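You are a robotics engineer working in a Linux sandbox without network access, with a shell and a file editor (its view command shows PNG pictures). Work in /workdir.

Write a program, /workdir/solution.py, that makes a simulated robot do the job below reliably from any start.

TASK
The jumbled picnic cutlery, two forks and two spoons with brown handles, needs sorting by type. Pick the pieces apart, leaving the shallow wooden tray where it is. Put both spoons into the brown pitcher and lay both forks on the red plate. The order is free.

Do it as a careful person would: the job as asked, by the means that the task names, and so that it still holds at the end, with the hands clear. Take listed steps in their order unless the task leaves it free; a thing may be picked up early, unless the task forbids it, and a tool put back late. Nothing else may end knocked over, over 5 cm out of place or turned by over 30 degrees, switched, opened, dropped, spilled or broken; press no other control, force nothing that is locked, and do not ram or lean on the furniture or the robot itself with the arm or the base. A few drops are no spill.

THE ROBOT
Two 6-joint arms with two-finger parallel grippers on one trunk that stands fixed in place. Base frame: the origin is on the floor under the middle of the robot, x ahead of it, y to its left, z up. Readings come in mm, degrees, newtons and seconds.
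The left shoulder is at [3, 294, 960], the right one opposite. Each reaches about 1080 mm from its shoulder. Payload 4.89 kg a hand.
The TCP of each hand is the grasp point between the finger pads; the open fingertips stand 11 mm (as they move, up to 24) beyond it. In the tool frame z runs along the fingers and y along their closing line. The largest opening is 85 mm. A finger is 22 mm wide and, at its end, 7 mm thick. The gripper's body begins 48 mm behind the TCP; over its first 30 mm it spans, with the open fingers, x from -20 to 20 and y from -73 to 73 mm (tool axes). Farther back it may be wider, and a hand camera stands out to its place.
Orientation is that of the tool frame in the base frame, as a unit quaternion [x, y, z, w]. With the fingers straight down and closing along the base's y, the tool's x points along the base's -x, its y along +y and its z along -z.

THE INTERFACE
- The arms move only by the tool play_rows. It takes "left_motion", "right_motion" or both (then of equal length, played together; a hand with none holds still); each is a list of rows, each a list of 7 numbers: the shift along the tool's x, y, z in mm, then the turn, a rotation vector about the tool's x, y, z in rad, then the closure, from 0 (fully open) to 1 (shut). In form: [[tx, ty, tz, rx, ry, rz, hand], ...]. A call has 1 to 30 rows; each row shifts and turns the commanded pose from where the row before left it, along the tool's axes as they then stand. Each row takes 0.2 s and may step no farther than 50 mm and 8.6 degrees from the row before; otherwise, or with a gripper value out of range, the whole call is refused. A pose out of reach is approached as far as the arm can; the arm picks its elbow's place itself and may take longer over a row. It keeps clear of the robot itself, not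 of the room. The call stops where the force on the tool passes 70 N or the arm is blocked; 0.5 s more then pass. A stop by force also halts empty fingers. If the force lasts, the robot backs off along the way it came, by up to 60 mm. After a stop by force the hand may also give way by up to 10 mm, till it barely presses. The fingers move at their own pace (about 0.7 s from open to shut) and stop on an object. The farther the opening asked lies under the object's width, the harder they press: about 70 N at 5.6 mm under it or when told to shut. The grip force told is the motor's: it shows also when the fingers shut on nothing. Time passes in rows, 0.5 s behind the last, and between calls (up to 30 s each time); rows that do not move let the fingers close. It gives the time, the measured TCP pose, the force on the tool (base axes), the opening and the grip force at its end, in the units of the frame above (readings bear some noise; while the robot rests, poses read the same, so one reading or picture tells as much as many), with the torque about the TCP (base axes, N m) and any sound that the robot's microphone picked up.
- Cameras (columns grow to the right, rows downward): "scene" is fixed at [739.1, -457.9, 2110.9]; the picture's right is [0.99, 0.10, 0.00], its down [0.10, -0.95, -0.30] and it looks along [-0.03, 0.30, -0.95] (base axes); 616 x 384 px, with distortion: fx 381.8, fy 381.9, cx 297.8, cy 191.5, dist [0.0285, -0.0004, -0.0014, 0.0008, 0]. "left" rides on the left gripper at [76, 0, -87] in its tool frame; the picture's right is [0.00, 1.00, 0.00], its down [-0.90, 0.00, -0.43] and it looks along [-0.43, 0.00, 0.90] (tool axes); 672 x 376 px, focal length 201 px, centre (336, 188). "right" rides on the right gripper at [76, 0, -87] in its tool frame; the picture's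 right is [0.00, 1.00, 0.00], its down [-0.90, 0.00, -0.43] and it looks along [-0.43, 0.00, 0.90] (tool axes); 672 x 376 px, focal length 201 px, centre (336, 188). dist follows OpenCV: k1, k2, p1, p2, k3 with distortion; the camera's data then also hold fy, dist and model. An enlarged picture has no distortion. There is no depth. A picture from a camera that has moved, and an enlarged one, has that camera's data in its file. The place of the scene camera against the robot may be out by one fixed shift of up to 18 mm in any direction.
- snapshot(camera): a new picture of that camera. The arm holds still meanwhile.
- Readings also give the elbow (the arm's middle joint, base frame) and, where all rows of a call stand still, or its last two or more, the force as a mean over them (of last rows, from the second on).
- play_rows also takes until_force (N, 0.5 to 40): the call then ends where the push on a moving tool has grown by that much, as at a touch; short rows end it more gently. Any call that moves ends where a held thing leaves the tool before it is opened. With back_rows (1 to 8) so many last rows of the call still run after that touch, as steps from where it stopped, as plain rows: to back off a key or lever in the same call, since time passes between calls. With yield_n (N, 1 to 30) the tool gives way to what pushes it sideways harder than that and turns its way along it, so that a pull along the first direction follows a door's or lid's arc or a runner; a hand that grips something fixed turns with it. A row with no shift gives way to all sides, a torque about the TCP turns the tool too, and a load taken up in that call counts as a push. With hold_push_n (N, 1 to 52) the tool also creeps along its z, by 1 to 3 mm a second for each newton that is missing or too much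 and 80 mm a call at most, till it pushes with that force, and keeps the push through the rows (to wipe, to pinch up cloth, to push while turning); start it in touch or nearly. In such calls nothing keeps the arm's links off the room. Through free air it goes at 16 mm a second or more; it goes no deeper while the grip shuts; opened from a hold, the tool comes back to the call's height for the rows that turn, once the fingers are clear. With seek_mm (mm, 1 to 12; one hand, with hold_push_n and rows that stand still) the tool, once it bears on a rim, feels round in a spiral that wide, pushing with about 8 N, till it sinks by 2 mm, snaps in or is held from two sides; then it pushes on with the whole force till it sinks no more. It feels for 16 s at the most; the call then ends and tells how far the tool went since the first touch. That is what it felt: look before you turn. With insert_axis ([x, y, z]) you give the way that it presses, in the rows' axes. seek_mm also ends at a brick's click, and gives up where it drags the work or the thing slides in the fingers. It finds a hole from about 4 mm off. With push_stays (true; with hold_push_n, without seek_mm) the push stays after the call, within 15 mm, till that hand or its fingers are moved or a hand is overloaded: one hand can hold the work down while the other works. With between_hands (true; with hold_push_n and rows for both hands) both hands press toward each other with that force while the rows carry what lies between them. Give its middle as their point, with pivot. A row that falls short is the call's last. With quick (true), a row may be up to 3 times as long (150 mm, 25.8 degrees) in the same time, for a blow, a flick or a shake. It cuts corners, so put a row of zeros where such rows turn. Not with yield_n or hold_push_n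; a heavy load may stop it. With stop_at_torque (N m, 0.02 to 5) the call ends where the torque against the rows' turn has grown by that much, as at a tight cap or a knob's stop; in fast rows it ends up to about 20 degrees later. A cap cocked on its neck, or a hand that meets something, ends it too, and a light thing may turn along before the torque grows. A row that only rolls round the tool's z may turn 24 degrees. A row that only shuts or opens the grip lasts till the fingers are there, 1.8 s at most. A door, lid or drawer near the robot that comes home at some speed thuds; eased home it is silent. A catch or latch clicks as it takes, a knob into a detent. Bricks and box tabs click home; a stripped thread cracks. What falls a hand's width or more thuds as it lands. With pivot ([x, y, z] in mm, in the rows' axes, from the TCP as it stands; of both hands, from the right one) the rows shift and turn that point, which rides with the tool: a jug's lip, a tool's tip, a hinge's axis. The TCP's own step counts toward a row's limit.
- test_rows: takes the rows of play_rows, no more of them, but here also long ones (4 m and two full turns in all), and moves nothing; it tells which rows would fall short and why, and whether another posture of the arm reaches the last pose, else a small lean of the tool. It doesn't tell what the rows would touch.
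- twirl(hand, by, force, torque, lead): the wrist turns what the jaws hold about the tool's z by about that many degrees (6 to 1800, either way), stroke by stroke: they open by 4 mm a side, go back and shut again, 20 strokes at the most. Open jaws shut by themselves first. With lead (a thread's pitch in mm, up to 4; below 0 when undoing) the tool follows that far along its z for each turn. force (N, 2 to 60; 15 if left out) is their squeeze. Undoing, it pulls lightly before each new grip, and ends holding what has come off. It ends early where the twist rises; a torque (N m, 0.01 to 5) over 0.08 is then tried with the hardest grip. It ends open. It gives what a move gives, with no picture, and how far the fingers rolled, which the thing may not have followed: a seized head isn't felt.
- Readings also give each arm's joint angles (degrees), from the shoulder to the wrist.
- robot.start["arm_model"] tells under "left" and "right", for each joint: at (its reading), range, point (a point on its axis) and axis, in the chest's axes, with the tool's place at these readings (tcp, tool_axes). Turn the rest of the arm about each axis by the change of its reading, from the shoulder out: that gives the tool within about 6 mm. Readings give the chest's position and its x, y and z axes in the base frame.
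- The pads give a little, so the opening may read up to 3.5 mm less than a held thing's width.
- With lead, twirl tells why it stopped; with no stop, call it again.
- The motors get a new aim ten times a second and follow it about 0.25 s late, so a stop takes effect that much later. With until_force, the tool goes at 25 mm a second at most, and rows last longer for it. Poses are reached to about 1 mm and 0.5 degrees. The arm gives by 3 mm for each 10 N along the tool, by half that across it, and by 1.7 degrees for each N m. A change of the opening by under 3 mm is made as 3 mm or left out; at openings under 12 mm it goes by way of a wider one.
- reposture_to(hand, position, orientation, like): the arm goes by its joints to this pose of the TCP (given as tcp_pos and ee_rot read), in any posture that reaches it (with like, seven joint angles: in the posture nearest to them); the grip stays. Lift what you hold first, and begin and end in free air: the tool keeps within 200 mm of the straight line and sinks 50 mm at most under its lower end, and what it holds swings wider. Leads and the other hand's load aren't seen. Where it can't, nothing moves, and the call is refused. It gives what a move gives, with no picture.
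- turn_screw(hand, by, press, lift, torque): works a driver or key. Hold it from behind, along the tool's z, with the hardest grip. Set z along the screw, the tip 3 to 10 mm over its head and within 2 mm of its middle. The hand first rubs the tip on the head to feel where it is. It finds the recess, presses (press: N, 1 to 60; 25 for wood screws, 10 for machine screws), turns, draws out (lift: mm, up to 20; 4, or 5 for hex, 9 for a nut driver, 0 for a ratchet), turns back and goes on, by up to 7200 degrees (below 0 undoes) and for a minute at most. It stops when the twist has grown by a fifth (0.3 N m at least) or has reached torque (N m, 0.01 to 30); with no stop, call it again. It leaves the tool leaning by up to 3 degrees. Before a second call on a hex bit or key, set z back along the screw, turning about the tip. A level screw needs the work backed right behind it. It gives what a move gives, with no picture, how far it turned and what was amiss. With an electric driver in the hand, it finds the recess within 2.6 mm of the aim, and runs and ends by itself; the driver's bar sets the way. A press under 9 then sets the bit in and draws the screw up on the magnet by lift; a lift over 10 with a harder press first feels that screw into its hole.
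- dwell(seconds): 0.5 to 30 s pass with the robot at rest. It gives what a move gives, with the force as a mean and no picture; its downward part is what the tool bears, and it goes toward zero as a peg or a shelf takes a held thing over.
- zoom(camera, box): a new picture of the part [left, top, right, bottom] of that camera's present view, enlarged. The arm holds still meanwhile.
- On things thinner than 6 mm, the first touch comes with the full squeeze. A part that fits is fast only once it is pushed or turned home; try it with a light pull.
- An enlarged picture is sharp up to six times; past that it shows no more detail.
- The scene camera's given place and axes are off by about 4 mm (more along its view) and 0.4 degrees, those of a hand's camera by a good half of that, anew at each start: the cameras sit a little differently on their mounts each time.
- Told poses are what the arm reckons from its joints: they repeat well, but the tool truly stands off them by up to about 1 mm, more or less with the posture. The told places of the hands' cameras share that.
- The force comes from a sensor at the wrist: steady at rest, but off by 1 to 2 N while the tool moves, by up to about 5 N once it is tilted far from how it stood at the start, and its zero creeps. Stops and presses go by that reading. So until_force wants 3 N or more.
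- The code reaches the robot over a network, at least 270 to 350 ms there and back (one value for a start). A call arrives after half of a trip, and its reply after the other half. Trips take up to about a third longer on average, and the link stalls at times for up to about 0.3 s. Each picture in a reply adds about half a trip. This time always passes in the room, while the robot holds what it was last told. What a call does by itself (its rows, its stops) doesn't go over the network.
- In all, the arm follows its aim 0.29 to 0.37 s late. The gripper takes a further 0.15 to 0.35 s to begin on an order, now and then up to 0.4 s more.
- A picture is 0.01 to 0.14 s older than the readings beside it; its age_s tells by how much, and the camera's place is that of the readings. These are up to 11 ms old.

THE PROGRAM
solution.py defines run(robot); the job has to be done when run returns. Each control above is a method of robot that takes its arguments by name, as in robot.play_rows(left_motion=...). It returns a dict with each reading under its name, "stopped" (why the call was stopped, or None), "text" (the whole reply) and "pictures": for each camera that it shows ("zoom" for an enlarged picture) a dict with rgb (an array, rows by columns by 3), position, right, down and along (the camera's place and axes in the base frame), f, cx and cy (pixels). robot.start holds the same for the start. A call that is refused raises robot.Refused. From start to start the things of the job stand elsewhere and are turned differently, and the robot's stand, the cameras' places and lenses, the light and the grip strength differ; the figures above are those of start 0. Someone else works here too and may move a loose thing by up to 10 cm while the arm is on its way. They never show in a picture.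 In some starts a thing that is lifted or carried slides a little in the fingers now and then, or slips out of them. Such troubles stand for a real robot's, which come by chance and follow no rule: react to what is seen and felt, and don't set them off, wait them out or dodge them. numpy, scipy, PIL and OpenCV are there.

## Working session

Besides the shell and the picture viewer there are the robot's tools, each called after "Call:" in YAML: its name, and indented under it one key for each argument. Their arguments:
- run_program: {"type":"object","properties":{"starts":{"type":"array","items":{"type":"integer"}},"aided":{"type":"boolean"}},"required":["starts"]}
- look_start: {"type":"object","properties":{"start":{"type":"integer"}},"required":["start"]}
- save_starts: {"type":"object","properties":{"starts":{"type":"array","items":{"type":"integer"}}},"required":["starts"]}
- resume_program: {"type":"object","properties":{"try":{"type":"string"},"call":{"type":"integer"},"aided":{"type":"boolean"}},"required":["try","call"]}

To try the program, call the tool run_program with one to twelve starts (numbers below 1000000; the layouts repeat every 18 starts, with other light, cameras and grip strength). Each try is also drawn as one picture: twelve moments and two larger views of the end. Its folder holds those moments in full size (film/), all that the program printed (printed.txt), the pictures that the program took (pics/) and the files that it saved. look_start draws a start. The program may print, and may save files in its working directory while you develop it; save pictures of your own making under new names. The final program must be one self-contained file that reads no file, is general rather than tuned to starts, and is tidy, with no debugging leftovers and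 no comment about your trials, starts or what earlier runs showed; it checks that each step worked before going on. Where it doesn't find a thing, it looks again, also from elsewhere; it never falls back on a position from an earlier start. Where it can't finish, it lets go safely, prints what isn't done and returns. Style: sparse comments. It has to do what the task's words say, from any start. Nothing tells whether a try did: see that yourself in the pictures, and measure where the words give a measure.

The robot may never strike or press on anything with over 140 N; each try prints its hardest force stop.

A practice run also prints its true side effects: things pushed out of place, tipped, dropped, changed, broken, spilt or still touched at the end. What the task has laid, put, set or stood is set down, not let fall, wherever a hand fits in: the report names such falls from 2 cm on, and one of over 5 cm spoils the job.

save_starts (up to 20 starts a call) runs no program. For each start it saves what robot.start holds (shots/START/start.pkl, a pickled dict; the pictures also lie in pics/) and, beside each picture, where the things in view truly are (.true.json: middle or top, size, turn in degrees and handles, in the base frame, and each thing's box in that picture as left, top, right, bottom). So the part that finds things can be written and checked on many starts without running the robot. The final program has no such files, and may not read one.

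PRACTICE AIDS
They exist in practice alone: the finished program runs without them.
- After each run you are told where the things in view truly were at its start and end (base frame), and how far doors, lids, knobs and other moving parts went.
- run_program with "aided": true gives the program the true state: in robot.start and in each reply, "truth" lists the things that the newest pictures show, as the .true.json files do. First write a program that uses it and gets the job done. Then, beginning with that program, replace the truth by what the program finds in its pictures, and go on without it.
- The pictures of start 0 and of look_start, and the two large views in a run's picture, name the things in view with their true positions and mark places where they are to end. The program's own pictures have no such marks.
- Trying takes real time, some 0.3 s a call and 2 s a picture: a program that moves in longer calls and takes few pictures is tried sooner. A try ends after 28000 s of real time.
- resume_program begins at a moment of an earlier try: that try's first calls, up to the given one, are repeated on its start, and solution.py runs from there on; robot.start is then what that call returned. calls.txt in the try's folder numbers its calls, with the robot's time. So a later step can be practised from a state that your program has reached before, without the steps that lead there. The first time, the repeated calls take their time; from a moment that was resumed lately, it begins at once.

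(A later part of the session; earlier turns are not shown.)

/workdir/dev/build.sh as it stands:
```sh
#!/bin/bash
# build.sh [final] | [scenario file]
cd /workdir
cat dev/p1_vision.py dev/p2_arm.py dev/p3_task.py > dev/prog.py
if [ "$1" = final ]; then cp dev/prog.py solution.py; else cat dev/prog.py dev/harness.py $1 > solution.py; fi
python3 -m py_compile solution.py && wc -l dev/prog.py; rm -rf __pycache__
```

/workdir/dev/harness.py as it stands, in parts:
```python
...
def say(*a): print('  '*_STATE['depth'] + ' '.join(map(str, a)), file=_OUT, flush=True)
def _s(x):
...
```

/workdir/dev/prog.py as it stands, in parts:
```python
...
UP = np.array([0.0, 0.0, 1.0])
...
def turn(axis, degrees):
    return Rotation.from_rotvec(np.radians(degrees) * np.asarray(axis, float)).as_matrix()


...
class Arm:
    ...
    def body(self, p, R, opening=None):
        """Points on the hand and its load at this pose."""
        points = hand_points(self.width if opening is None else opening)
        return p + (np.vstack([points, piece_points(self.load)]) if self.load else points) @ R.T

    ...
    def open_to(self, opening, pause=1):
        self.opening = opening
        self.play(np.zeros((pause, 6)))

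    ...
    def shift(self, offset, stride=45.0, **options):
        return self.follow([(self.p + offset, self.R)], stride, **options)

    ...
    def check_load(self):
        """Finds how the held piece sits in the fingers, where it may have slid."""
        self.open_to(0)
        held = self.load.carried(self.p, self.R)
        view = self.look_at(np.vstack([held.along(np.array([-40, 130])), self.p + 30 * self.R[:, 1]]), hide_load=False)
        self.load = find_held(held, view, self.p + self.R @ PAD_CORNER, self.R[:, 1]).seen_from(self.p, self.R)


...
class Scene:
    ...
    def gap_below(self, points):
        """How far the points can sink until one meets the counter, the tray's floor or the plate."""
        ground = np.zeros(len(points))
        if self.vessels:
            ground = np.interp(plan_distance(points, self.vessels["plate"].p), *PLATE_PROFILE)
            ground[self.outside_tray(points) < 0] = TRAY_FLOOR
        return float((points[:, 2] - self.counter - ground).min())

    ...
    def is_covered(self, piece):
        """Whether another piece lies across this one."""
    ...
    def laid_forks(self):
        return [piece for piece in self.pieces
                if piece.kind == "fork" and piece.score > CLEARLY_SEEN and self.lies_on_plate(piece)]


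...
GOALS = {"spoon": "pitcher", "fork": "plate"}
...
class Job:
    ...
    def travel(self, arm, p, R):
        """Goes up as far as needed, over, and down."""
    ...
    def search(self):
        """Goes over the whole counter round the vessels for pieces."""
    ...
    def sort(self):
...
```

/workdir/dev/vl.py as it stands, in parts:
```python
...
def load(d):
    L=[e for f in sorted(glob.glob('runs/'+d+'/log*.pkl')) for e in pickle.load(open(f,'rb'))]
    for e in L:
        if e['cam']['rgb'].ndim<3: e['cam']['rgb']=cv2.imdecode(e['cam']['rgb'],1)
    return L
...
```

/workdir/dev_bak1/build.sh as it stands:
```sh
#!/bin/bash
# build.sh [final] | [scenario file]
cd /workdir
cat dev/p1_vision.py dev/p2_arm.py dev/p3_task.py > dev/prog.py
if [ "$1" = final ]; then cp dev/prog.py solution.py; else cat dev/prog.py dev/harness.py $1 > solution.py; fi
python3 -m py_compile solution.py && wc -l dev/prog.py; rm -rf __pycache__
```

Call:
run_program:
  starts: [0,1,6,7,9,15,2,3,5,8,10,12]
  aided: true

```text
start 0: the program ran to its end; ended at 317 s after 142 calls; force stops 0; side effects: none; picture: runs/012_start0/film.png
truly, at the start (base frame, mm): spoon middle [824.0, -67.0, 918.0], turned 21.0 degrees; brown pitcher middle [1015.0, 90.0, 985.0], turned -43.0 degrees; spoon middle [820.0, -136.0, 918.0], turned 22.0 degrees; fork middle [824.0, -66.0, 908.0], turned -3.0 degrees; enamel plate middle [878.0, -399.0, 903.0], turned -166.0 degrees; fork middle [820.0, -136.0, 908.0], turned -3.0 degrees
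truly, at the end (base frame, mm): spoon middle [990.0, 107.0, 970.0], turned 34.0 degrees; brown pitcher middle [1015.0, 90.0, 985.0], turned -43.0 degrees; spoon middle [1022.0, 82.0, 989.0], turned 170.0 degrees; fork middle [886.0, -378.0, 914.0], turned -24.0 degrees; enamel plate middle [878.0, -399.0, 903.0], turned -166.0 degrees; fork middle [870.0, -419.0, 913.0], turned -24.0 degrees; front left burner knob middle [630.0, -559.0, 905.0], turned to 0.0 degrees (shut 0.0, open 160.0)
truly, parts that move: pan cabinet drawer slides from 0 (shut) to 395 (open) mm: 0 at the start, 0 to 0 on the way, 0 at the end; front left burner knob turns from 0 (shut) to 160 (open) degrees: 0 at the start, 0 to 0 on the way, 0 at the end; back left burner knob turns from 0 (shut) to 160 (open) degrees: 0 at the start, 0 to 0 on the way, 0 at the end; linen cabinet top drawer slides from 0 (shut) to 395 (open) mm: 61 at the start, 61 to 61 on the way, 61 at the end
Both spoons are in the pitcher and both forks lie on the plate.

start 1: the program ran to its end; ended at 299 s after 139 calls; force stops 0; side effects: none; picture: runs/012_start1/film.png
truly, at the start (base frame, mm): spoon middle [825.0, 108.0, 925.0], turned 23.0 degrees; brown pitcher middle [1011.0, 272.0, 992.0], turned -41.0 degrees; spoon middle [824.0, 39.0, 925.0], turned 24.0 degrees; fork middle [825.0, 109.0, 915.0], turned -1.0 degrees; enamel plate middle [879.0, -201.0, 910.0], turned -179.0 degrees; fork middle [823.0, 39.0, 915.0], turned -1.0 degrees
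truly, at the end (base frame, mm): spoon middle [1029.0, 271.0, 997.0], turned -177.0 degrees; brown pitcher middle [1011.0, 272.0, 992.0], turned -41.0 degrees; spoon middle [989.0, 296.0, 979.0], turned -141.0 degrees; fork middle [875.0, -224.0, 921.0], turned -10.0 degrees; enamel plate middle [879.0, -201.0, 910.0], turned -179.0 degrees; fork middle [884.0, -180.0, 921.0], turned -10.0 degrees; back left burner knob middle [646.0, -470.0, 912.0], turned to 0.0 degrees (shut 0.0, open 160.0); front left burner knob middle [648.0, -390.0, 912.0], turned to 0.0 degrees (shut 0.0, open 160.0)
truly, parts that move: back left burner knob turns from 0 (shut) to 160 (open) degrees: 0 at the start, 0 to 0 on the way, 0 at the end; front left burner knob turns from 0 (shut) to 160 (open) degrees: 0 at the start, 0 to 0 on the way, 0 at the end; pan cabinet drawer slides from 0 (shut) to 395 (open) mm: 0 at the start, 0 to 0 on the way, 0 at the end; linen cabinet top drawer slides from 0 (shut) to 395 (open) mm: 47.7 at the start, 47.7 to 47.7 on the way, 47.7 at the end
Both spoons are in the pitcher and both forks lie on the plate.

start 6: the program ran to its end; ended at 320 s after 143 calls; force stops 0; side effects: none; picture: runs/012_start6/film.png
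truly, at the start (base frame, mm): spoon middle [758.0, -38.0, 920.0], turned 23.0 degrees; brown pitcher middle [943.0, 125.0, 987.0], turned -41.0 degrees; spoon middle [758.0, -108.0, 920.0], turned 24.0 degrees; fork middle [758.0, -38.0, 909.0], turned -1.0 degrees; enamel plate middle [729.0, -361.0, 905.0], turned 155.0 degrees; fork middle [757.0, -108.0, 909.0], turned -1.0 degrees
truly, at the end (base frame, mm): spoon middle [935.0, 168.0, 981.0], turned 162.0 degrees; brown pitcher middle [943.0, 125.0, 987.0], turned -41.0 degrees; spoon middle [924.0, 142.0, 972.0], turned 176.0 degrees; fork middle [723.0, -381.0, 915.0], turned -20.0 degrees; enamel plate middle [729.0, -360.0, 905.0], turned 155.0 degrees; fork middle [737.0, -339.0, 915.0], turned -20.0 degrees; front left burner knob middle [584.0, -538.0, 907.0], turned to 0.0 degrees (shut 0.0, open 160.0); back left burner knob middle [583.0, -618.0, 907.0], turned to 0.0 degrees (shut 0.0, open 160.0)
truly, parts that move: pan cabinet drawer slides from 0 (shut) to 395 (open) mm: 0 at the start, 0 to 0 on the way, 0 at the end; front left burner knob turns from 0 (shut) to 160 (open) degrees: 0 at the start, 0 to 0 on the way, 0 at the end; back left burner knob turns from 0 (shut) to 160 (open) degrees: 0 at the start, 0 to 0 on the way, 0 at the end; linen cabinet top drawer slides from 0 (shut) to 395 (open) mm: 0 at the start, 0 to 0 on the way, 0 at the end
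Both spoons are in the pitcher and both forks lie on the plate.

start 7: the program ran to its end; ended at 311 s after 139 calls; force stops 0; side effects: none; picture: runs/012_start7/film.png
truly, at the start (base frame, mm): spoon middle [824.0, 50.0, 917.0], turned 27.0 degrees; brown pitcher middle [998.0, 226.0, 984.0], turned -37.0 degrees; spoon middle [827.0, -19.0, 917.0], turned 28.0 degrees; fork middle [823.0, 51.0, 906.0], turned 3.0 degrees; enamel plate middle [798.0, -265.0, 902.0], turned 83.0 degrees; fork middle [827.0, -19.0, 906.0], turned 3.0 degrees
truly, at the end (base frame, mm): spoon middle [978.0, 244.0, 968.0], turned -179.0 degrees; brown pitcher middle [998.0, 226.0, 984.0], turned -37.0 degrees; spoon middle [968.0, 238.0, 970.0], turned -16.0 degrees; fork middle [793.0, -286.0, 912.0], turned -13.0 degrees; enamel plate middle [798.0, -265.0, 902.0], turned 83.0 degrees; fork middle [802.0, -243.0, 912.0], turned -13.0 degrees
truly, parts that move: pan cabinet drawer slides from 0 (shut) to 395 (open) mm: 45.8 at the start, 45.8 to 45.8 on the way, 45.8 at the end; linen cabinet top drawer slides from 0 (shut) to 395 (open) mm: 75.3 at the start, 75.3 to 75.3 on the way, 75.3 at the end; front left burner knob turns from 0 (shut) to 160 (open) degrees: 0 at the start, 0 to 0 on the way, 0 at the end; back left burner knob turns from 0 (shut) to 160 (open) degrees: 0 at the start, 0 to 0 on the way, 0 at the end
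Both spoons are in the pitcher and both forks lie on the plate.

start 9: the program ran to its end; ended at 301 s after 140 calls; force stops 0; side effects: none; picture: runs/012_start9/film.png
truly, at the start (base frame, mm): spoon middle [740.0, 42.0, 907.0], turned 30.0 degrees; brown pitcher middle [906.0, 225.0, 974.0], turned -35.0 degrees; spoon middle [747.0, -27.0, 907.0], turned 30.0 degrees; fork middle [740.0, 43.0, 896.0], turned 5.0 degrees; enamel plate middle [760.0, -279.0, 892.0], turned -11.0 degrees; fork middle [746.0, -27.0, 896.0], turned 5.0 degrees
truly, at the end (base frame, mm): spoon middle [890.0, 233.0, 965.0], turned -160.0 degrees; brown pitcher middle [906.0, 225.0, 974.0], turned -35.0 degrees; spoon middle [880.0, 248.0, 962.0], turned -146.0 degrees; fork middle [755.0, -299.0, 902.0], turned -14.0 degrees; enamel plate middle [759.0, -279.0, 892.0], turned -11.0 degrees; fork middle [764.0, -257.0, 902.0], turned -13.0 degrees; front left burner knob middle [620.0, -474.0, 894.0], turned to 0.0 degrees (shut 0.0, open 160.0); back left burner knob middle [628.0, -553.0, 894.0], turned to 0.0 degrees (shut 0.0, open 160.0)
truly, parts that move: front left burner knob turns from 0 (shut) to 160 (open) degrees: 0 at the start, 0 to 0 on the way, 0 at the end; back left burner knob turns from 0 (shut) to 160 (open) degrees: 0 at the start, 0 to 0 on the way, 0 at the end; pan cabinet drawer slides from 0 (shut) to 395 (open) mm: 0 at the start, 0 to 0 on the way, 0 at the end; linen cabinet top drawer slides from 0 (shut) to 395 (open) mm: 0 at the start, 0 to 0 on the way, 0 at the end
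Both spoons are in the pitcher and both forks lie on the plate.

start 15: the program ran to its end; ended at 287 s after 138 calls; force stops 0; side effects: none; picture: runs/012_start15/film.png
truly, at the start (base frame, mm): spoon middle [811.0, 75.0, 908.0], turned 19.0 degrees; brown pitcher middle [1007.0, 225.0, 975.0], turned -45.0 degrees; spoon middle [805.0, 6.0, 908.0], turned 20.0 degrees; fork middle [811.0, 76.0, 897.0], turned -5.0 degrees; enamel plate middle [739.0, -235.0, 892.0], turned -161.0 degrees; fork middle [804.0, 6.0, 897.0], turned -5.0 degrees
truly, at the end (base frame, mm): spoon middle [984.0, 253.0, 963.0], turned -154.0 degrees; brown pitcher middle [1007.0, 225.0, 975.0], turned -45.0 degrees; spoon middle [996.0, 235.0, 964.0], turned -152.0 degrees; fork middle [735.0, -257.0, 903.0], turned -11.0 degrees; enamel plate middle [739.0, -235.0, 892.0], turned -161.0 degrees; fork middle [743.0, -214.0, 903.0], turned -10.0 degrees; back left burner knob middle [593.0, -490.0, 895.0], turned to 0.0 degrees (shut 0.0, open 160.0); front left burner knob middle [600.0, -411.0, 895.0], turned to 0.0 degrees (shut 0.0, open 160.0)
truly, parts that move: back left burner knob turns from 0 (shut) to 160 (open) degrees: 0 at the start, 0 to 0 on the way, 0 at the end; front left burner knob turns from 0 (shut) to 160 (open) degrees: 0 at the start, 0 to 0 on the way, 0 at the end; pan cabinet drawer slides from 0 (shut) to 395 (open) mm: 30.5 at the start, 30.5 to 30.5 on the way, 30.5 at the end; linen cabinet top drawer slides from 0 (shut) to 395 (open) mm: 48.2 at the start, 48.2 to 48.2 on the way, 48.2 at the end
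Both spoons are in the pitcher and both forks lie on the plate.

start 2: the program ran to its end; ended at 324 s after 143 calls; force stops 0; side effects: none; picture: runs/012_start2/film.png
truly, at the start (base frame, mm): spoon middle [746.0, 14.0, 915.0], turned 27.0 degrees; brown pitcher middle [922.0, 188.0, 982.0], turned -38.0 degrees; spoon middle [749.0, -55.0, 915.0], turned 27.0 degrees; fork middle [746.0, 15.0, 904.0], turned 2.0 degrees; enamel plate middle [894.0, -268.0, 900.0], turned -176.0 degrees; fork middle [748.0, -55.0, 904.0], turned 2.0 degrees
truly, at the end (base frame, mm): spoon middle [907.0, 224.0, 976.0], turned 157.0 degrees; brown pitcher middle [922.0, 188.0, 982.0], turned -38.0 degrees; spoon middle [901.0, 202.0, 967.0], turned 175.0 degrees; fork middle [890.0, -286.0, 910.0], turned -15.0 degrees; enamel plate middle [893.0, -268.0, 900.0], turned -176.0 degrees; fork middle [899.0, -245.0, 910.0], turned -14.0 degrees; front left burner knob middle [599.0, -494.0, 902.0], turned to 0.0 degrees (shut 0.0, open 160.0); back left burner knob middle [602.0, -574.0, 902.0], turned to 0.0 degrees (shut 0.0, open 160.0)
truly, parts that move: pan cabinet drawer slides from 0 (shut) to 395 (open) mm: 0 at the start, 0 to 0 on the way, 0 at the end; front left burner knob turns from 0 (shut) to 160 (open) degrees: 0 at the start, 0 to 0 on the way, 0 at the end; back left burner knob turns from 0 (shut) to 160 (open) degrees: 0 at the start, 0 to 0 on the way, 0 at the end; linen cabinet top drawer slides from 0 (shut) to 395 (open) mm: 0 at the start, 0 to 0 on the way, 0 at the end
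Both spoons are in the pitcher and both forks lie on the plate.

start 3: the program ran to its end; ended at 297 s after 139 calls; force stops 0; side effects: none; picture: runs/012_start3/film.png
truly, at the start (base frame, mm): spoon middle [750.0, 64.0, 918.0], turned 28.0 degrees; brown pitcher middle [923.0, 241.0, 985.0], turned -37.0 degrees; spoon middle [754.0, -5.0, 918.0], turned 28.0 degrees; fork middle [750.0, 65.0, 907.0], turned 3.0 degrees; enamel plate middle [850.0, -267.0, 903.0], turned 90.0 degrees; fork middle [754.0, -5.0, 907.0], turned 3.0 degrees
truly, at the end (base frame, mm): spoon middle [933.0, 289.0, 989.0], turned -168.0 degrees; brown pitcher middle [923.0, 241.0, 985.0], turned -37.0 degrees; spoon middle [903.0, 259.0, 969.0], turned -176.0 degrees; fork middle [855.0, -245.0, 913.0], turned -14.0 degrees; enamel plate middle [850.0, -267.0, 903.0], turned 90.0 degrees; fork middle [846.0, -288.0, 913.0], turned -14.0 degrees; front left burner knob middle [611.0, -447.0, 905.0], turned to 0.0 degrees (shut 0.0, open 160.0); back left burner knob middle [615.0, -526.0, 905.0], turned to 0.0 degrees (shut 0.0, open 160.0)
truly, parts that move: front left burner knob turns from 0 (shut) to 160 (open) degrees: 0 at the start, 0 to 0 on the way, 0 at the end; back left burner knob turns from 0 (shut) to 160 (open) degrees: 0 at the start, 0 to 0 on the way, 0 at the end; pan cabinet drawer slides from 0 (shut) to 395 (open) mm: 0 at the start, 0 to 0 on the way, 0 at the end; linen cabinet top drawer slides from 0 (shut) to 395 (open) mm: 0 at the start, 0 to 0 on the way, 0 at the end
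Both spoons are in the pitcher and both forks lie on the plate.

start 5: the program ran to its end; ended at 336 s after 153 calls; force stops 0; side effects: none; picture: runs/012_start5/film.png
truly, at the start (base frame, mm): spoon middle [788.0, -13.0, 911.0], turned 24.0 degrees; brown pitcher middle [972.0, 152.0, 978.0], turned -41.0 degrees; spoon middle [787.0, -82.0, 911.0], turned 24.0 degrees; fork middle [787.0, -12.0, 900.0], turned -1.0 degrees; enamel plate middle [840.0, -352.0, 897.0], turned 97.0 degrees; fork middle [786.0, -82.0, 900.0], turned -1.0 degrees
truly, at the end (base frame, mm): spoon middle [954.0, 196.0, 971.0], turned -176.0 degrees; brown pitcher middle [972.0, 152.0, 978.0], turned -41.0 degrees; spoon middle [954.0, 169.0, 963.0], turned -162.0 degrees; fork middle [846.0, -331.0, 907.0], turned -20.0 degrees; enamel plate middle [839.0, -352.0, 897.0], turned 97.0 degrees; fork middle [832.0, -371.0, 907.0], turned -20.0 degrees; front left burner knob middle [614.0, -512.0, 898.0], turned to 0.0 degrees (shut 0.0, open 160.0); back left burner knob middle [613.0, -592.0, 898.0], turned to 0.0 degrees (shut 0.0, open 160.0)
truly, parts that move: pan cabinet drawer slides from 0 (shut) to 395 (open) mm: 32.4 at the start, 32.4 to 32.4 on the way, 32.4 at the end; front left burner knob turns from 0 (shut) to 160 (open) degrees: 0 at the start, 0 to 0 on the way, 0 at the end; back left burner knob turns from 0 (shut) to 160 (open) degrees: 0 at the start, 0 to 0 on the way, 0 at the end; linen cabinet top drawer slides from 0 (shut) to 395 (open) mm: 0 at the start, 0 to 0 on the way, 0 at the end
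Setback: the fork is not where it was.
Both spoons are in the pitcher and both forks lie on the plate.

start 8: the program ran to its end; ended at 308 s after 140 calls; force stops 0; side effects: none; picture: runs/012_start8/film.png
truly, at the start (base frame, mm): spoon middle [805.0, 42.0, 918.0], turned 31.0 degrees; brown pitcher middle [968.0, 228.0, 985.0], turned -34.0 degrees; spoon middle [813.0, -27.0, 918.0], turned 31.0 degrees; fork middle [805.0, 43.0, 907.0], turned 6.0 degrees; enamel plate middle [794.0, -271.0, 903.0], turned -88.0 degrees; fork middle [812.0, -27.0, 907.0], turned 6.0 degrees
truly, at the end (base frame, mm): spoon middle [953.0, 234.0, 976.0], turned -158.0 degrees; brown pitcher middle [968.0, 228.0, 985.0], turned -34.0 degrees; spoon middle [942.0, 250.0, 973.0], turned -145.0 degrees; fork middle [798.0, -247.0, 913.0], turned -13.0 degrees; enamel plate middle [794.0, -271.0, 903.0], turned -88.0 degrees; fork middle [789.0, -293.0, 913.0], turned -14.0 degrees
truly, parts that move: pan cabinet drawer slides from 0 (shut) to 395 (open) mm: 59.4 at the start, 59.4 to 59.4 on the way, 59.4 at the end; front left burner knob turns from 0 (shut) to 160 (open) degrees: 0 at the start, 0 to 0 on the way, 0 at the end; linen cabinet top drawer slides from 0 (shut) to 395 (open) mm: 0 at the start, 0 to 0 on the way, 0 at the end; back left burner knob turns from 0 (shut) to 160 (open) degrees: 0 at the start, 0 to 0 on the way, 0 at the end
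Both spoons are in the pitcher and both forks lie on the plate.

start 10: the program ran to its end; ended at 312 s after 151 calls; force stops 0; side effects: none; picture: runs/012_start10/film.png
truly, at the start (base frame, mm): spoon middle [731.0, 36.0, 910.0], turned 29.0 degrees; brown pitcher middle [899.0, 218.0, 977.0], turned -35.0 degrees; spoon middle [738.0, -33.0, 910.0], turned 30.0 degrees; fork middle [731.0, 37.0, 899.0], turned 5.0 degrees; enamel plate middle [904.0, -266.0, 895.0], turned -169.0 degrees; fork middle [737.0, -33.0, 899.0], turned 5.0 degrees
truly, at the end (base frame, mm): spoon middle [869.0, 233.0, 963.0], turned -43.0 degrees; brown pitcher middle [899.0, 218.0, 977.0], turned -35.0 degrees; spoon middle [875.0, 240.0, 962.0], turned -146.0 degrees; fork middle [899.0, -288.0, 905.0], turned -15.0 degrees; enamel plate middle [904.0, -266.0, 895.0], turned -169.0 degrees; fork middle [909.0, -244.0, 905.0], turned -15.0 degrees; front left burner knob middle [608.0, -479.0, 897.0], turned to 0.0 degrees (shut 0.0, open 160.0); back left burner knob middle [615.0, -558.0, 897.0], turned to 0.0 degrees (shut 0.0, open 160.0)
truly, parts that move: front left burner knob turns from 0 (shut) to 160 (open) degrees: 0 at the start, 0 to 0 on the way, 0 at the end; back left burner knob turns from 0 (shut) to 160 (open) degrees: 0 at the start, 0 to 0 on the way, 0 at the end; pan cabinet drawer slides from 0 (shut) to 395 (open) mm: 0 at the start, 0 to 0 on the way, 0 at the end
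Setback: the fork is not where it was.
Both spoons are in the pitcher and both forks lie on the plate.

start 12: the program ran to its end; ended at 310 s after 143 calls; force stops 0; side effects: none; picture: runs/012_start12/film.png
truly, at the start (base frame, mm): spoon middle [795.0, 35.0, 913.0], turned 23.0 degrees; brown pitcher middle [980.0, 198.0, 980.0], turned -41.0 degrees; spoon middle [793.0, -35.0, 913.0], turned 24.0 degrees; fork middle [794.0, 36.0, 902.0], turned -1.0 degrees; enamel plate middle [772.0, -296.0, 898.0], turned 99.0 degrees; fork middle [793.0, -34.0, 902.0], turned -1.0 degrees
truly, at the end (base frame, mm): spoon middle [980.0, 203.0, 973.0], turned -135.0 degrees; brown pitcher middle [980.0, 198.0, 980.0], turned -41.0 degrees; spoon middle [959.0, 223.0, 965.0], turned -151.0 degrees; fork middle [767.0, -318.0, 908.0], turned -15.0 degrees; enamel plate middle [772.0, -296.0, 898.0], turned 99.0 degrees; fork middle [779.0, -275.0, 908.0], turned -15.0 degrees; front left burner knob middle [618.0, -464.0, 900.0], turned to 0.0 degrees (shut 0.0, open 160.0); back left burner knob middle [617.0, -544.0, 900.0], turned to 0.0 degrees (shut 0.0, open 160.0)
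truly, parts that move: pan cabinet drawer slides from 0 (shut) to 395 (open) mm: 0 at the start, 0 to 0 on the way, 0 at the end; front left burner knob turns from 0 (shut) to 160 (open) degrees: 0 at the start, 0 to 0 on the way, 0 at the end; back left burner knob turns from 0 (shut) to 160 (open) degrees: 0 at the start, 0 to 0 on the way, 0 at the end; linen cabinet top drawer slides from 0 (shut) to 395 (open) mm: 55.5 at the start, 55.5 to 55.5 on the way, 55.5 at the end
Both spoons are in the pitcher and both forks lie on the plate.
```

```bash
cd /workdir && cat > dev/summ.sh <<'EOF'
#!/bin/bash
# compact per-start summary of touches
for f in runs/$1*/out.txt; do grep -v '# pic' $f | awk -v f=$f '/^> /{ctx=$2; k=substr($3,1,1)} /~ follow/{ sub(/.*\} /,""); split($0,a,"]"); sub(/\[/," ",a[1]); n=split(a[1],b," "); printf "%s:%s%s ", ctx=="pick"?k:substr(ctx,1,3), substr($1,1,1), b[n]} /check_load/{for(i=1;i<NF;i++) if($i=="droop") printf "d%.0f ", $(i+1)} /find_leaning/{printf "L%d ", gsub(/spoon/,"")} /^> back_off/{printf "BACK "} /^> (search|drag|lay_in_tray|put_down)/{printf "%s ", toupper($2)} END{print substr(f,6,length(f)-13)}'; done
EOF
chmod +x dev/summ.sh; dev/summ.sh 012; for f in runs/012*/out.txt; do grep -v '# pic' $f | grep -A9 '^> put_in_pitcher' | grep find_vessel | sed 's/.*pitcher\[//; s/\].* s/ /' | awk '{if (NR%4==1){x=$1;y=$2; printf "| "} else printf "(%.0f %.0f %s) ", $1-x,$2-y,$4} END{print ""}'; done
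```

```text
s:F-0.2 d40 d40 put:T11.7 L1 s:F0.2 d41 d41 put:T10.9 L2 f:T3.9 d66 d64 lay:T16.5 f:T3.3 d66 d64 lay:T16.4 012_start0
s:F-0.1 d41 d41 put:T10.2 L1 s:F0.8 d41 d41 put:T10.5 L2 f:T3.5 d66 d65 lay:T14.3 f:T4.7 d65 d65 lay:T12.7 012_start1
s:F-0. d40 d38 put:T14.4 L1 s:F-0.5 d41 d41 put:T14.1 L2 BACK f:T4.6 d65 d65 lay:T14.8 f:T4.5 d66 d64 lay:T18. 012_start10
s:F-0. d40 d41 put:T11.9 L1 s:F0.4 d40 d40 put:T11.7 L2 f:T4.1 d67 d65 lay:T14.5 f:T4.4 d64 d65 lay:T14.8 012_start12
s:F-0.3 d40 d41 put:T12.7 L1 s:F1. d40 d40 put:T12.4 L2 f:T4. d67 d64 lay:T16.5 f:T4.1 d66 d64 lay:T15. 012_start15
s:F0.3 d40 d41 put:T13.9 L1 s:F0.4 d41 d33 put:T9.7 L1 f:T3.8 d65 d64 lay:T15.6 f:T3.2 d64 d62 lay:T19.3 012_start2
s:F-0.4 d41 d41 put:T12.6 L1 s:F-0.2 d40 d41 put:T11.8 L2 f:T4. d66 d66 lay:T12.3 f:T3.5 d66 d64 lay:T15.6 012_start3
s:F-0.6 d40 d40 put:T12.5 L1 s:F-0.1 d40 d41 put:T12. L2 BACK f:T3.9 d65 d64 lay:T15.6 f:T2.4 d65 d64 lay:T16.9 012_start5
s:F-0.1 d40 d40 put:T15.9 L1 s:F0.1 d37 d37 put:T11.2 L2 f:T3.9 d67 d65 lay:T14.6 f:T4.3 d66 d63 lay:T19.4 012_start6
s:F-0.4 d43 d43 put:T9.1 L1 s:F0. d41 d41 put:T11.8 L2 f:T4.2 d67 d65 lay:T13.7 f:T4.1 d65 d62 lay:T19.9 012_start7
s:F-0.5 d40 d40 put:T11. L1 s:F-0.5 d40 d41 put:T11.3 L2 f:T3.2 d64 d63 lay:T17. f:T2.7 d66 d64 lay:T17.2 012_start8
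s:F-0.2 d36 d33 put:T21.6 L1 s:F0.2 d40 d40 put:T12.1 L2 f:T3.6 d66 d62 lay:T19.9 f:T3.3 d66 d64 lay:T16.9 012_start9
| (-0 -0 0.95) (-0 -1 0.98) (-0 -1 0.98) | (1 0 0.97) (1 -0 0.98) (5 -1 0.94) 
| (1 -0 0.95) (1 -1 0.96) (6 0 0.68) | (1 -0 0.98) (1 -1 0.98) (1 -2 0.91) 
| (-0 -0 0.98) (1 -1 0.98) (1 -0 0.96) | (1 -0 0.97) (0 -1 0.97) (4 -0 0.95) 
| (0 0 0.99) (1 -0 0.98) (4 -0 0.95) | (1 -0 0.99) (1 0 0.98) (4 1 0.87) 
| (-2 -0 0.98) (-1 -0 0.98) (-3 1 0.82) | (-2 -2 0.98) (-3 -2 0.97) (-4 -2 0.92) 
| (-0 -1 0.98) (-0 -1 0.98) (2 -1 0.97) | (1 -0 0.99) (0 -0 0.98) (-0 -0 0.99) 
| (-0 -0 0.97) (1 -1 0.97) (3 -0 0.93) | (0 -1 0.98) (-0 -1 0.98) (2 -0 0.90) 
| (-0 0 0.98) (-1 -0 0.98) (-1 -0 0.98) | (0 0 0.92) (1 -0 0.98) (0 -0 0.92) 
| (-1 -0 0.97) (0 -1 0.97) (1 -1 0.97) | (-2 0 0.95) (-3 0 0.98) (-3 1 0.98) 
| (0 0 0.97) (1 0 0.97) (4 0 0.96) | (1 0 0.98) (1 0 0.98) (2 -0 0.97) 
| (0 -0 0.99) (0 -0 0.98) (-1 -1 0.97) | (1 -0 0.99) (0 -0 0.98) (-0 -0 0.98) 
| (-0 0 0.99) (-0 -0 0.99) (-0 0 0.99) | (1 -0 0.99) (0 -0 0.97) (0 -0 0.99) 
```

View /workdir/runs/012_start3/film.png

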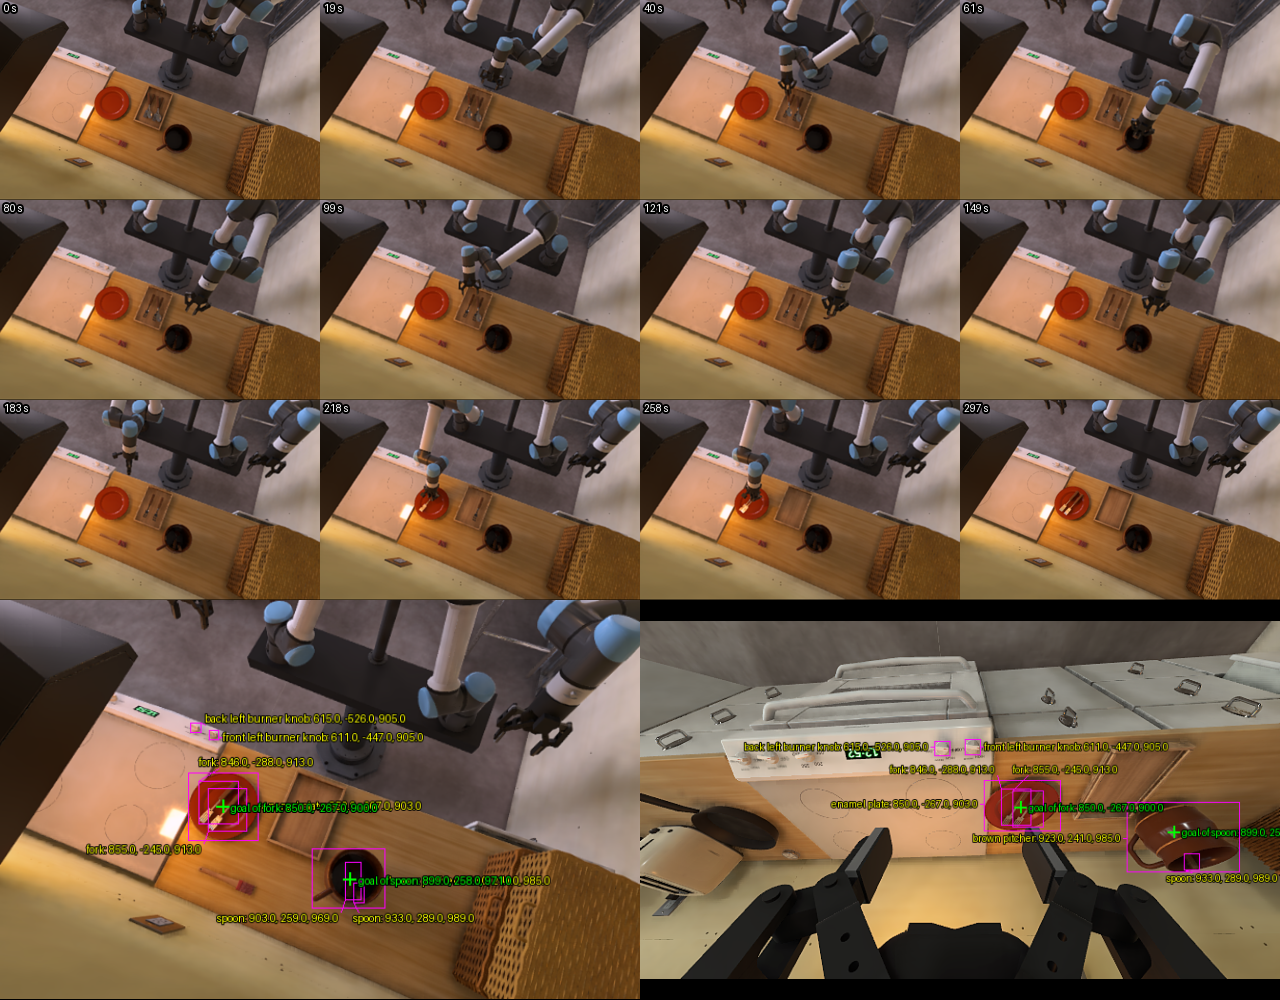

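```bash
cd /workdir && cp dev/prog.py dev/prog_012.py && grep -h -B3 "left the tool" runs/0*/out.txt | grep -v '# pic' | grep -E "STOPPED|^>|follow" | cut -c1-130 | head -30
cat > dev/s_fault.py <<'EOF'
import os, re
def scenario(robot):
    start = int(re.search(r'start(\d+)', os.getcwd()).group(1)) if 'start' in os.getcwd() else None
    if start is None:
        start = min(range(18), key=lambda i: np.abs(np.array(pickle.load(open('/workdir/shots/%d/start.pkl' % i, 'rb'))['pictures']['scene']['position']) - robot.start['pictures']['scene']['position']).sum())
    faults = list(FAULTS[start % 18]); say('FAULTS', start, faults)
    job = Job(robot); follow0 = Arm.follow; deliver0 = job.deliver; lower0 = job.lower_into_pitcher
    def drop(arm):
        say('DROP at', _s(arm.p)); Arm.follow = follow0
        load, arm.load = arm.load, None; arm.open_to(40, pause=3); arm.load = load; arm.open_to(0)
    def deliver(arm):
        f = next((f for f in faults if f[0] == arm.load.kind), None)
        if f is None: return deliver0(arm)
        faults.remove(f); say('FAULT', f); sc = job.scene
        if f[1] == 'drop':
            def follow(self, poses, stride=45.0, **o):
                follow0(self, poses[:max(1, int(len(poses) * f[2]))], stride, **o); drop(self)
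            Arm.follow = follow
        if f[1] == 'entry':
            def lower(arm, course):
                job.lower_into_pitcher = lower0; arm.follow(course[:1]); drop(arm)
            job.lower_into_pitcher = lower
        if f[1] == 'late':
            def lower(arm, course):
                job.lower_into_pitcher = lower0; d = np.array(f[2], float); sc.vessels['pitcher'].p += d
                return lower0(arm, [(p + d, R) for p, R in course])
            job.lower_into_pitcher = lower
        if f[1] == 'belief':
            for fork in sc.laid_forks() if f[0] == 'fork' else []: fork.p += f[2]
            sc.vessels[GOALS[f[0]]].p += f[2]
        if f[1] in ('lay', 'beside'):
            arm.check_load(); ref = sc.vessels['tray'] if f[1] == 'lay' else min((p for p in sc.pieces if not sc.is_covered(p)), key=lambda p: p.p[2])
            R = turn(UP, ref.heading + f[3]) @ arm.load.R.T; p = ref.p + turn(UP, ref.heading) @ [*f[2], 0] - R @ arm.load.p
            p = p - sc.gap_below(arm.body(p, R)) * UP
            job.travel(arm, p + 60 * UP, R); arm.follow([(p - 10 * UP, R)], stride=4, until_force=3)
            arm.load = None; arm.open_to(22, pause=3); arm.shift(60 * UP, stride=15)
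            return
        return deliver0(arm)
    job.deliver = deliver
    job.sort()
FAULTS = {
 0: [('spoon', 'drop', .35)],
 1: [('spoon', 'drop', .7), ('fork', 'drop', 1.)],
 2: [('spoon', 'drop', 1.)],
 3: [('spoon', 'entry'), ('fork', 'drop', .45)],
 4: [('spoon', 'belief', (-50, 70, 0)), ('spoon', 'late', (-60, -60, 0)), ('fork', 'drop', .7)],
 5: [('fork', 'lay', (0, -75), 0)],
 6: [('spoon', 'beside', (5, -25), 0)],
 7: [('fork', 'belief', (60, -70, 0)), ('fork', 'belief', (-30, -40, 0))],
}
EOF
dev/build.sh dev/s_fault.py
```

```text
  ~ follow {'until_force': 4} False off [0.4 0.4 0.9] F [-0.6, 2.1, 0.2]
STOPPED stopped in row 1 (left hand): the held thing left the tool; the commanded pose is now the measured one
  ~ follow {'until_force': 4} False off [ 0.3 -0.3  1.4] F [-0.6, 2.1, 2.6]
  STOPPED stopped in row 5 (left hand): the held thing left the tool; the commanded pose is now the measured one
  !! follow left to [ 669.  -80. 1002.] at [669. -80. 991.] q [  40.   38.   79.  144.  128. -130.] the spoon left the fingers | s
> put_in_pitcher left t=42
  STOPPED stopped in row 5 (left hand): the held thing left the tool; the commanded pose is now the measured one
  !! follow left to [ 815.  272. 1266.] at [ 762.  -44. 1136.] q [  34.   41.   51.  116.  128. -121.] the spoon left the fingers 
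  ~ follow {'until_force': 4} False off [0.3 0.3 1. ] F [-0.6, 0.9, 0.9]
  STOPPED stopped in row 5 (left hand): the held thing left the tool; the commanded pose is now the measured one
  !! follow left to [ 681.  -66. 1002.] at [ 680.  -66. 1001.] q [  40.   40.   72.  129.  132. -116.] the spoon left the fingers 
  ~ follow {'until_force': 4} True off [0.1 0.8 4.4] F [-0.4, 1.8, 0.6]
  STOPPED stopped in row 1 (left hand): the held thing left the tool; the commanded pose is now the measured one
1266 dev/prog.py
```

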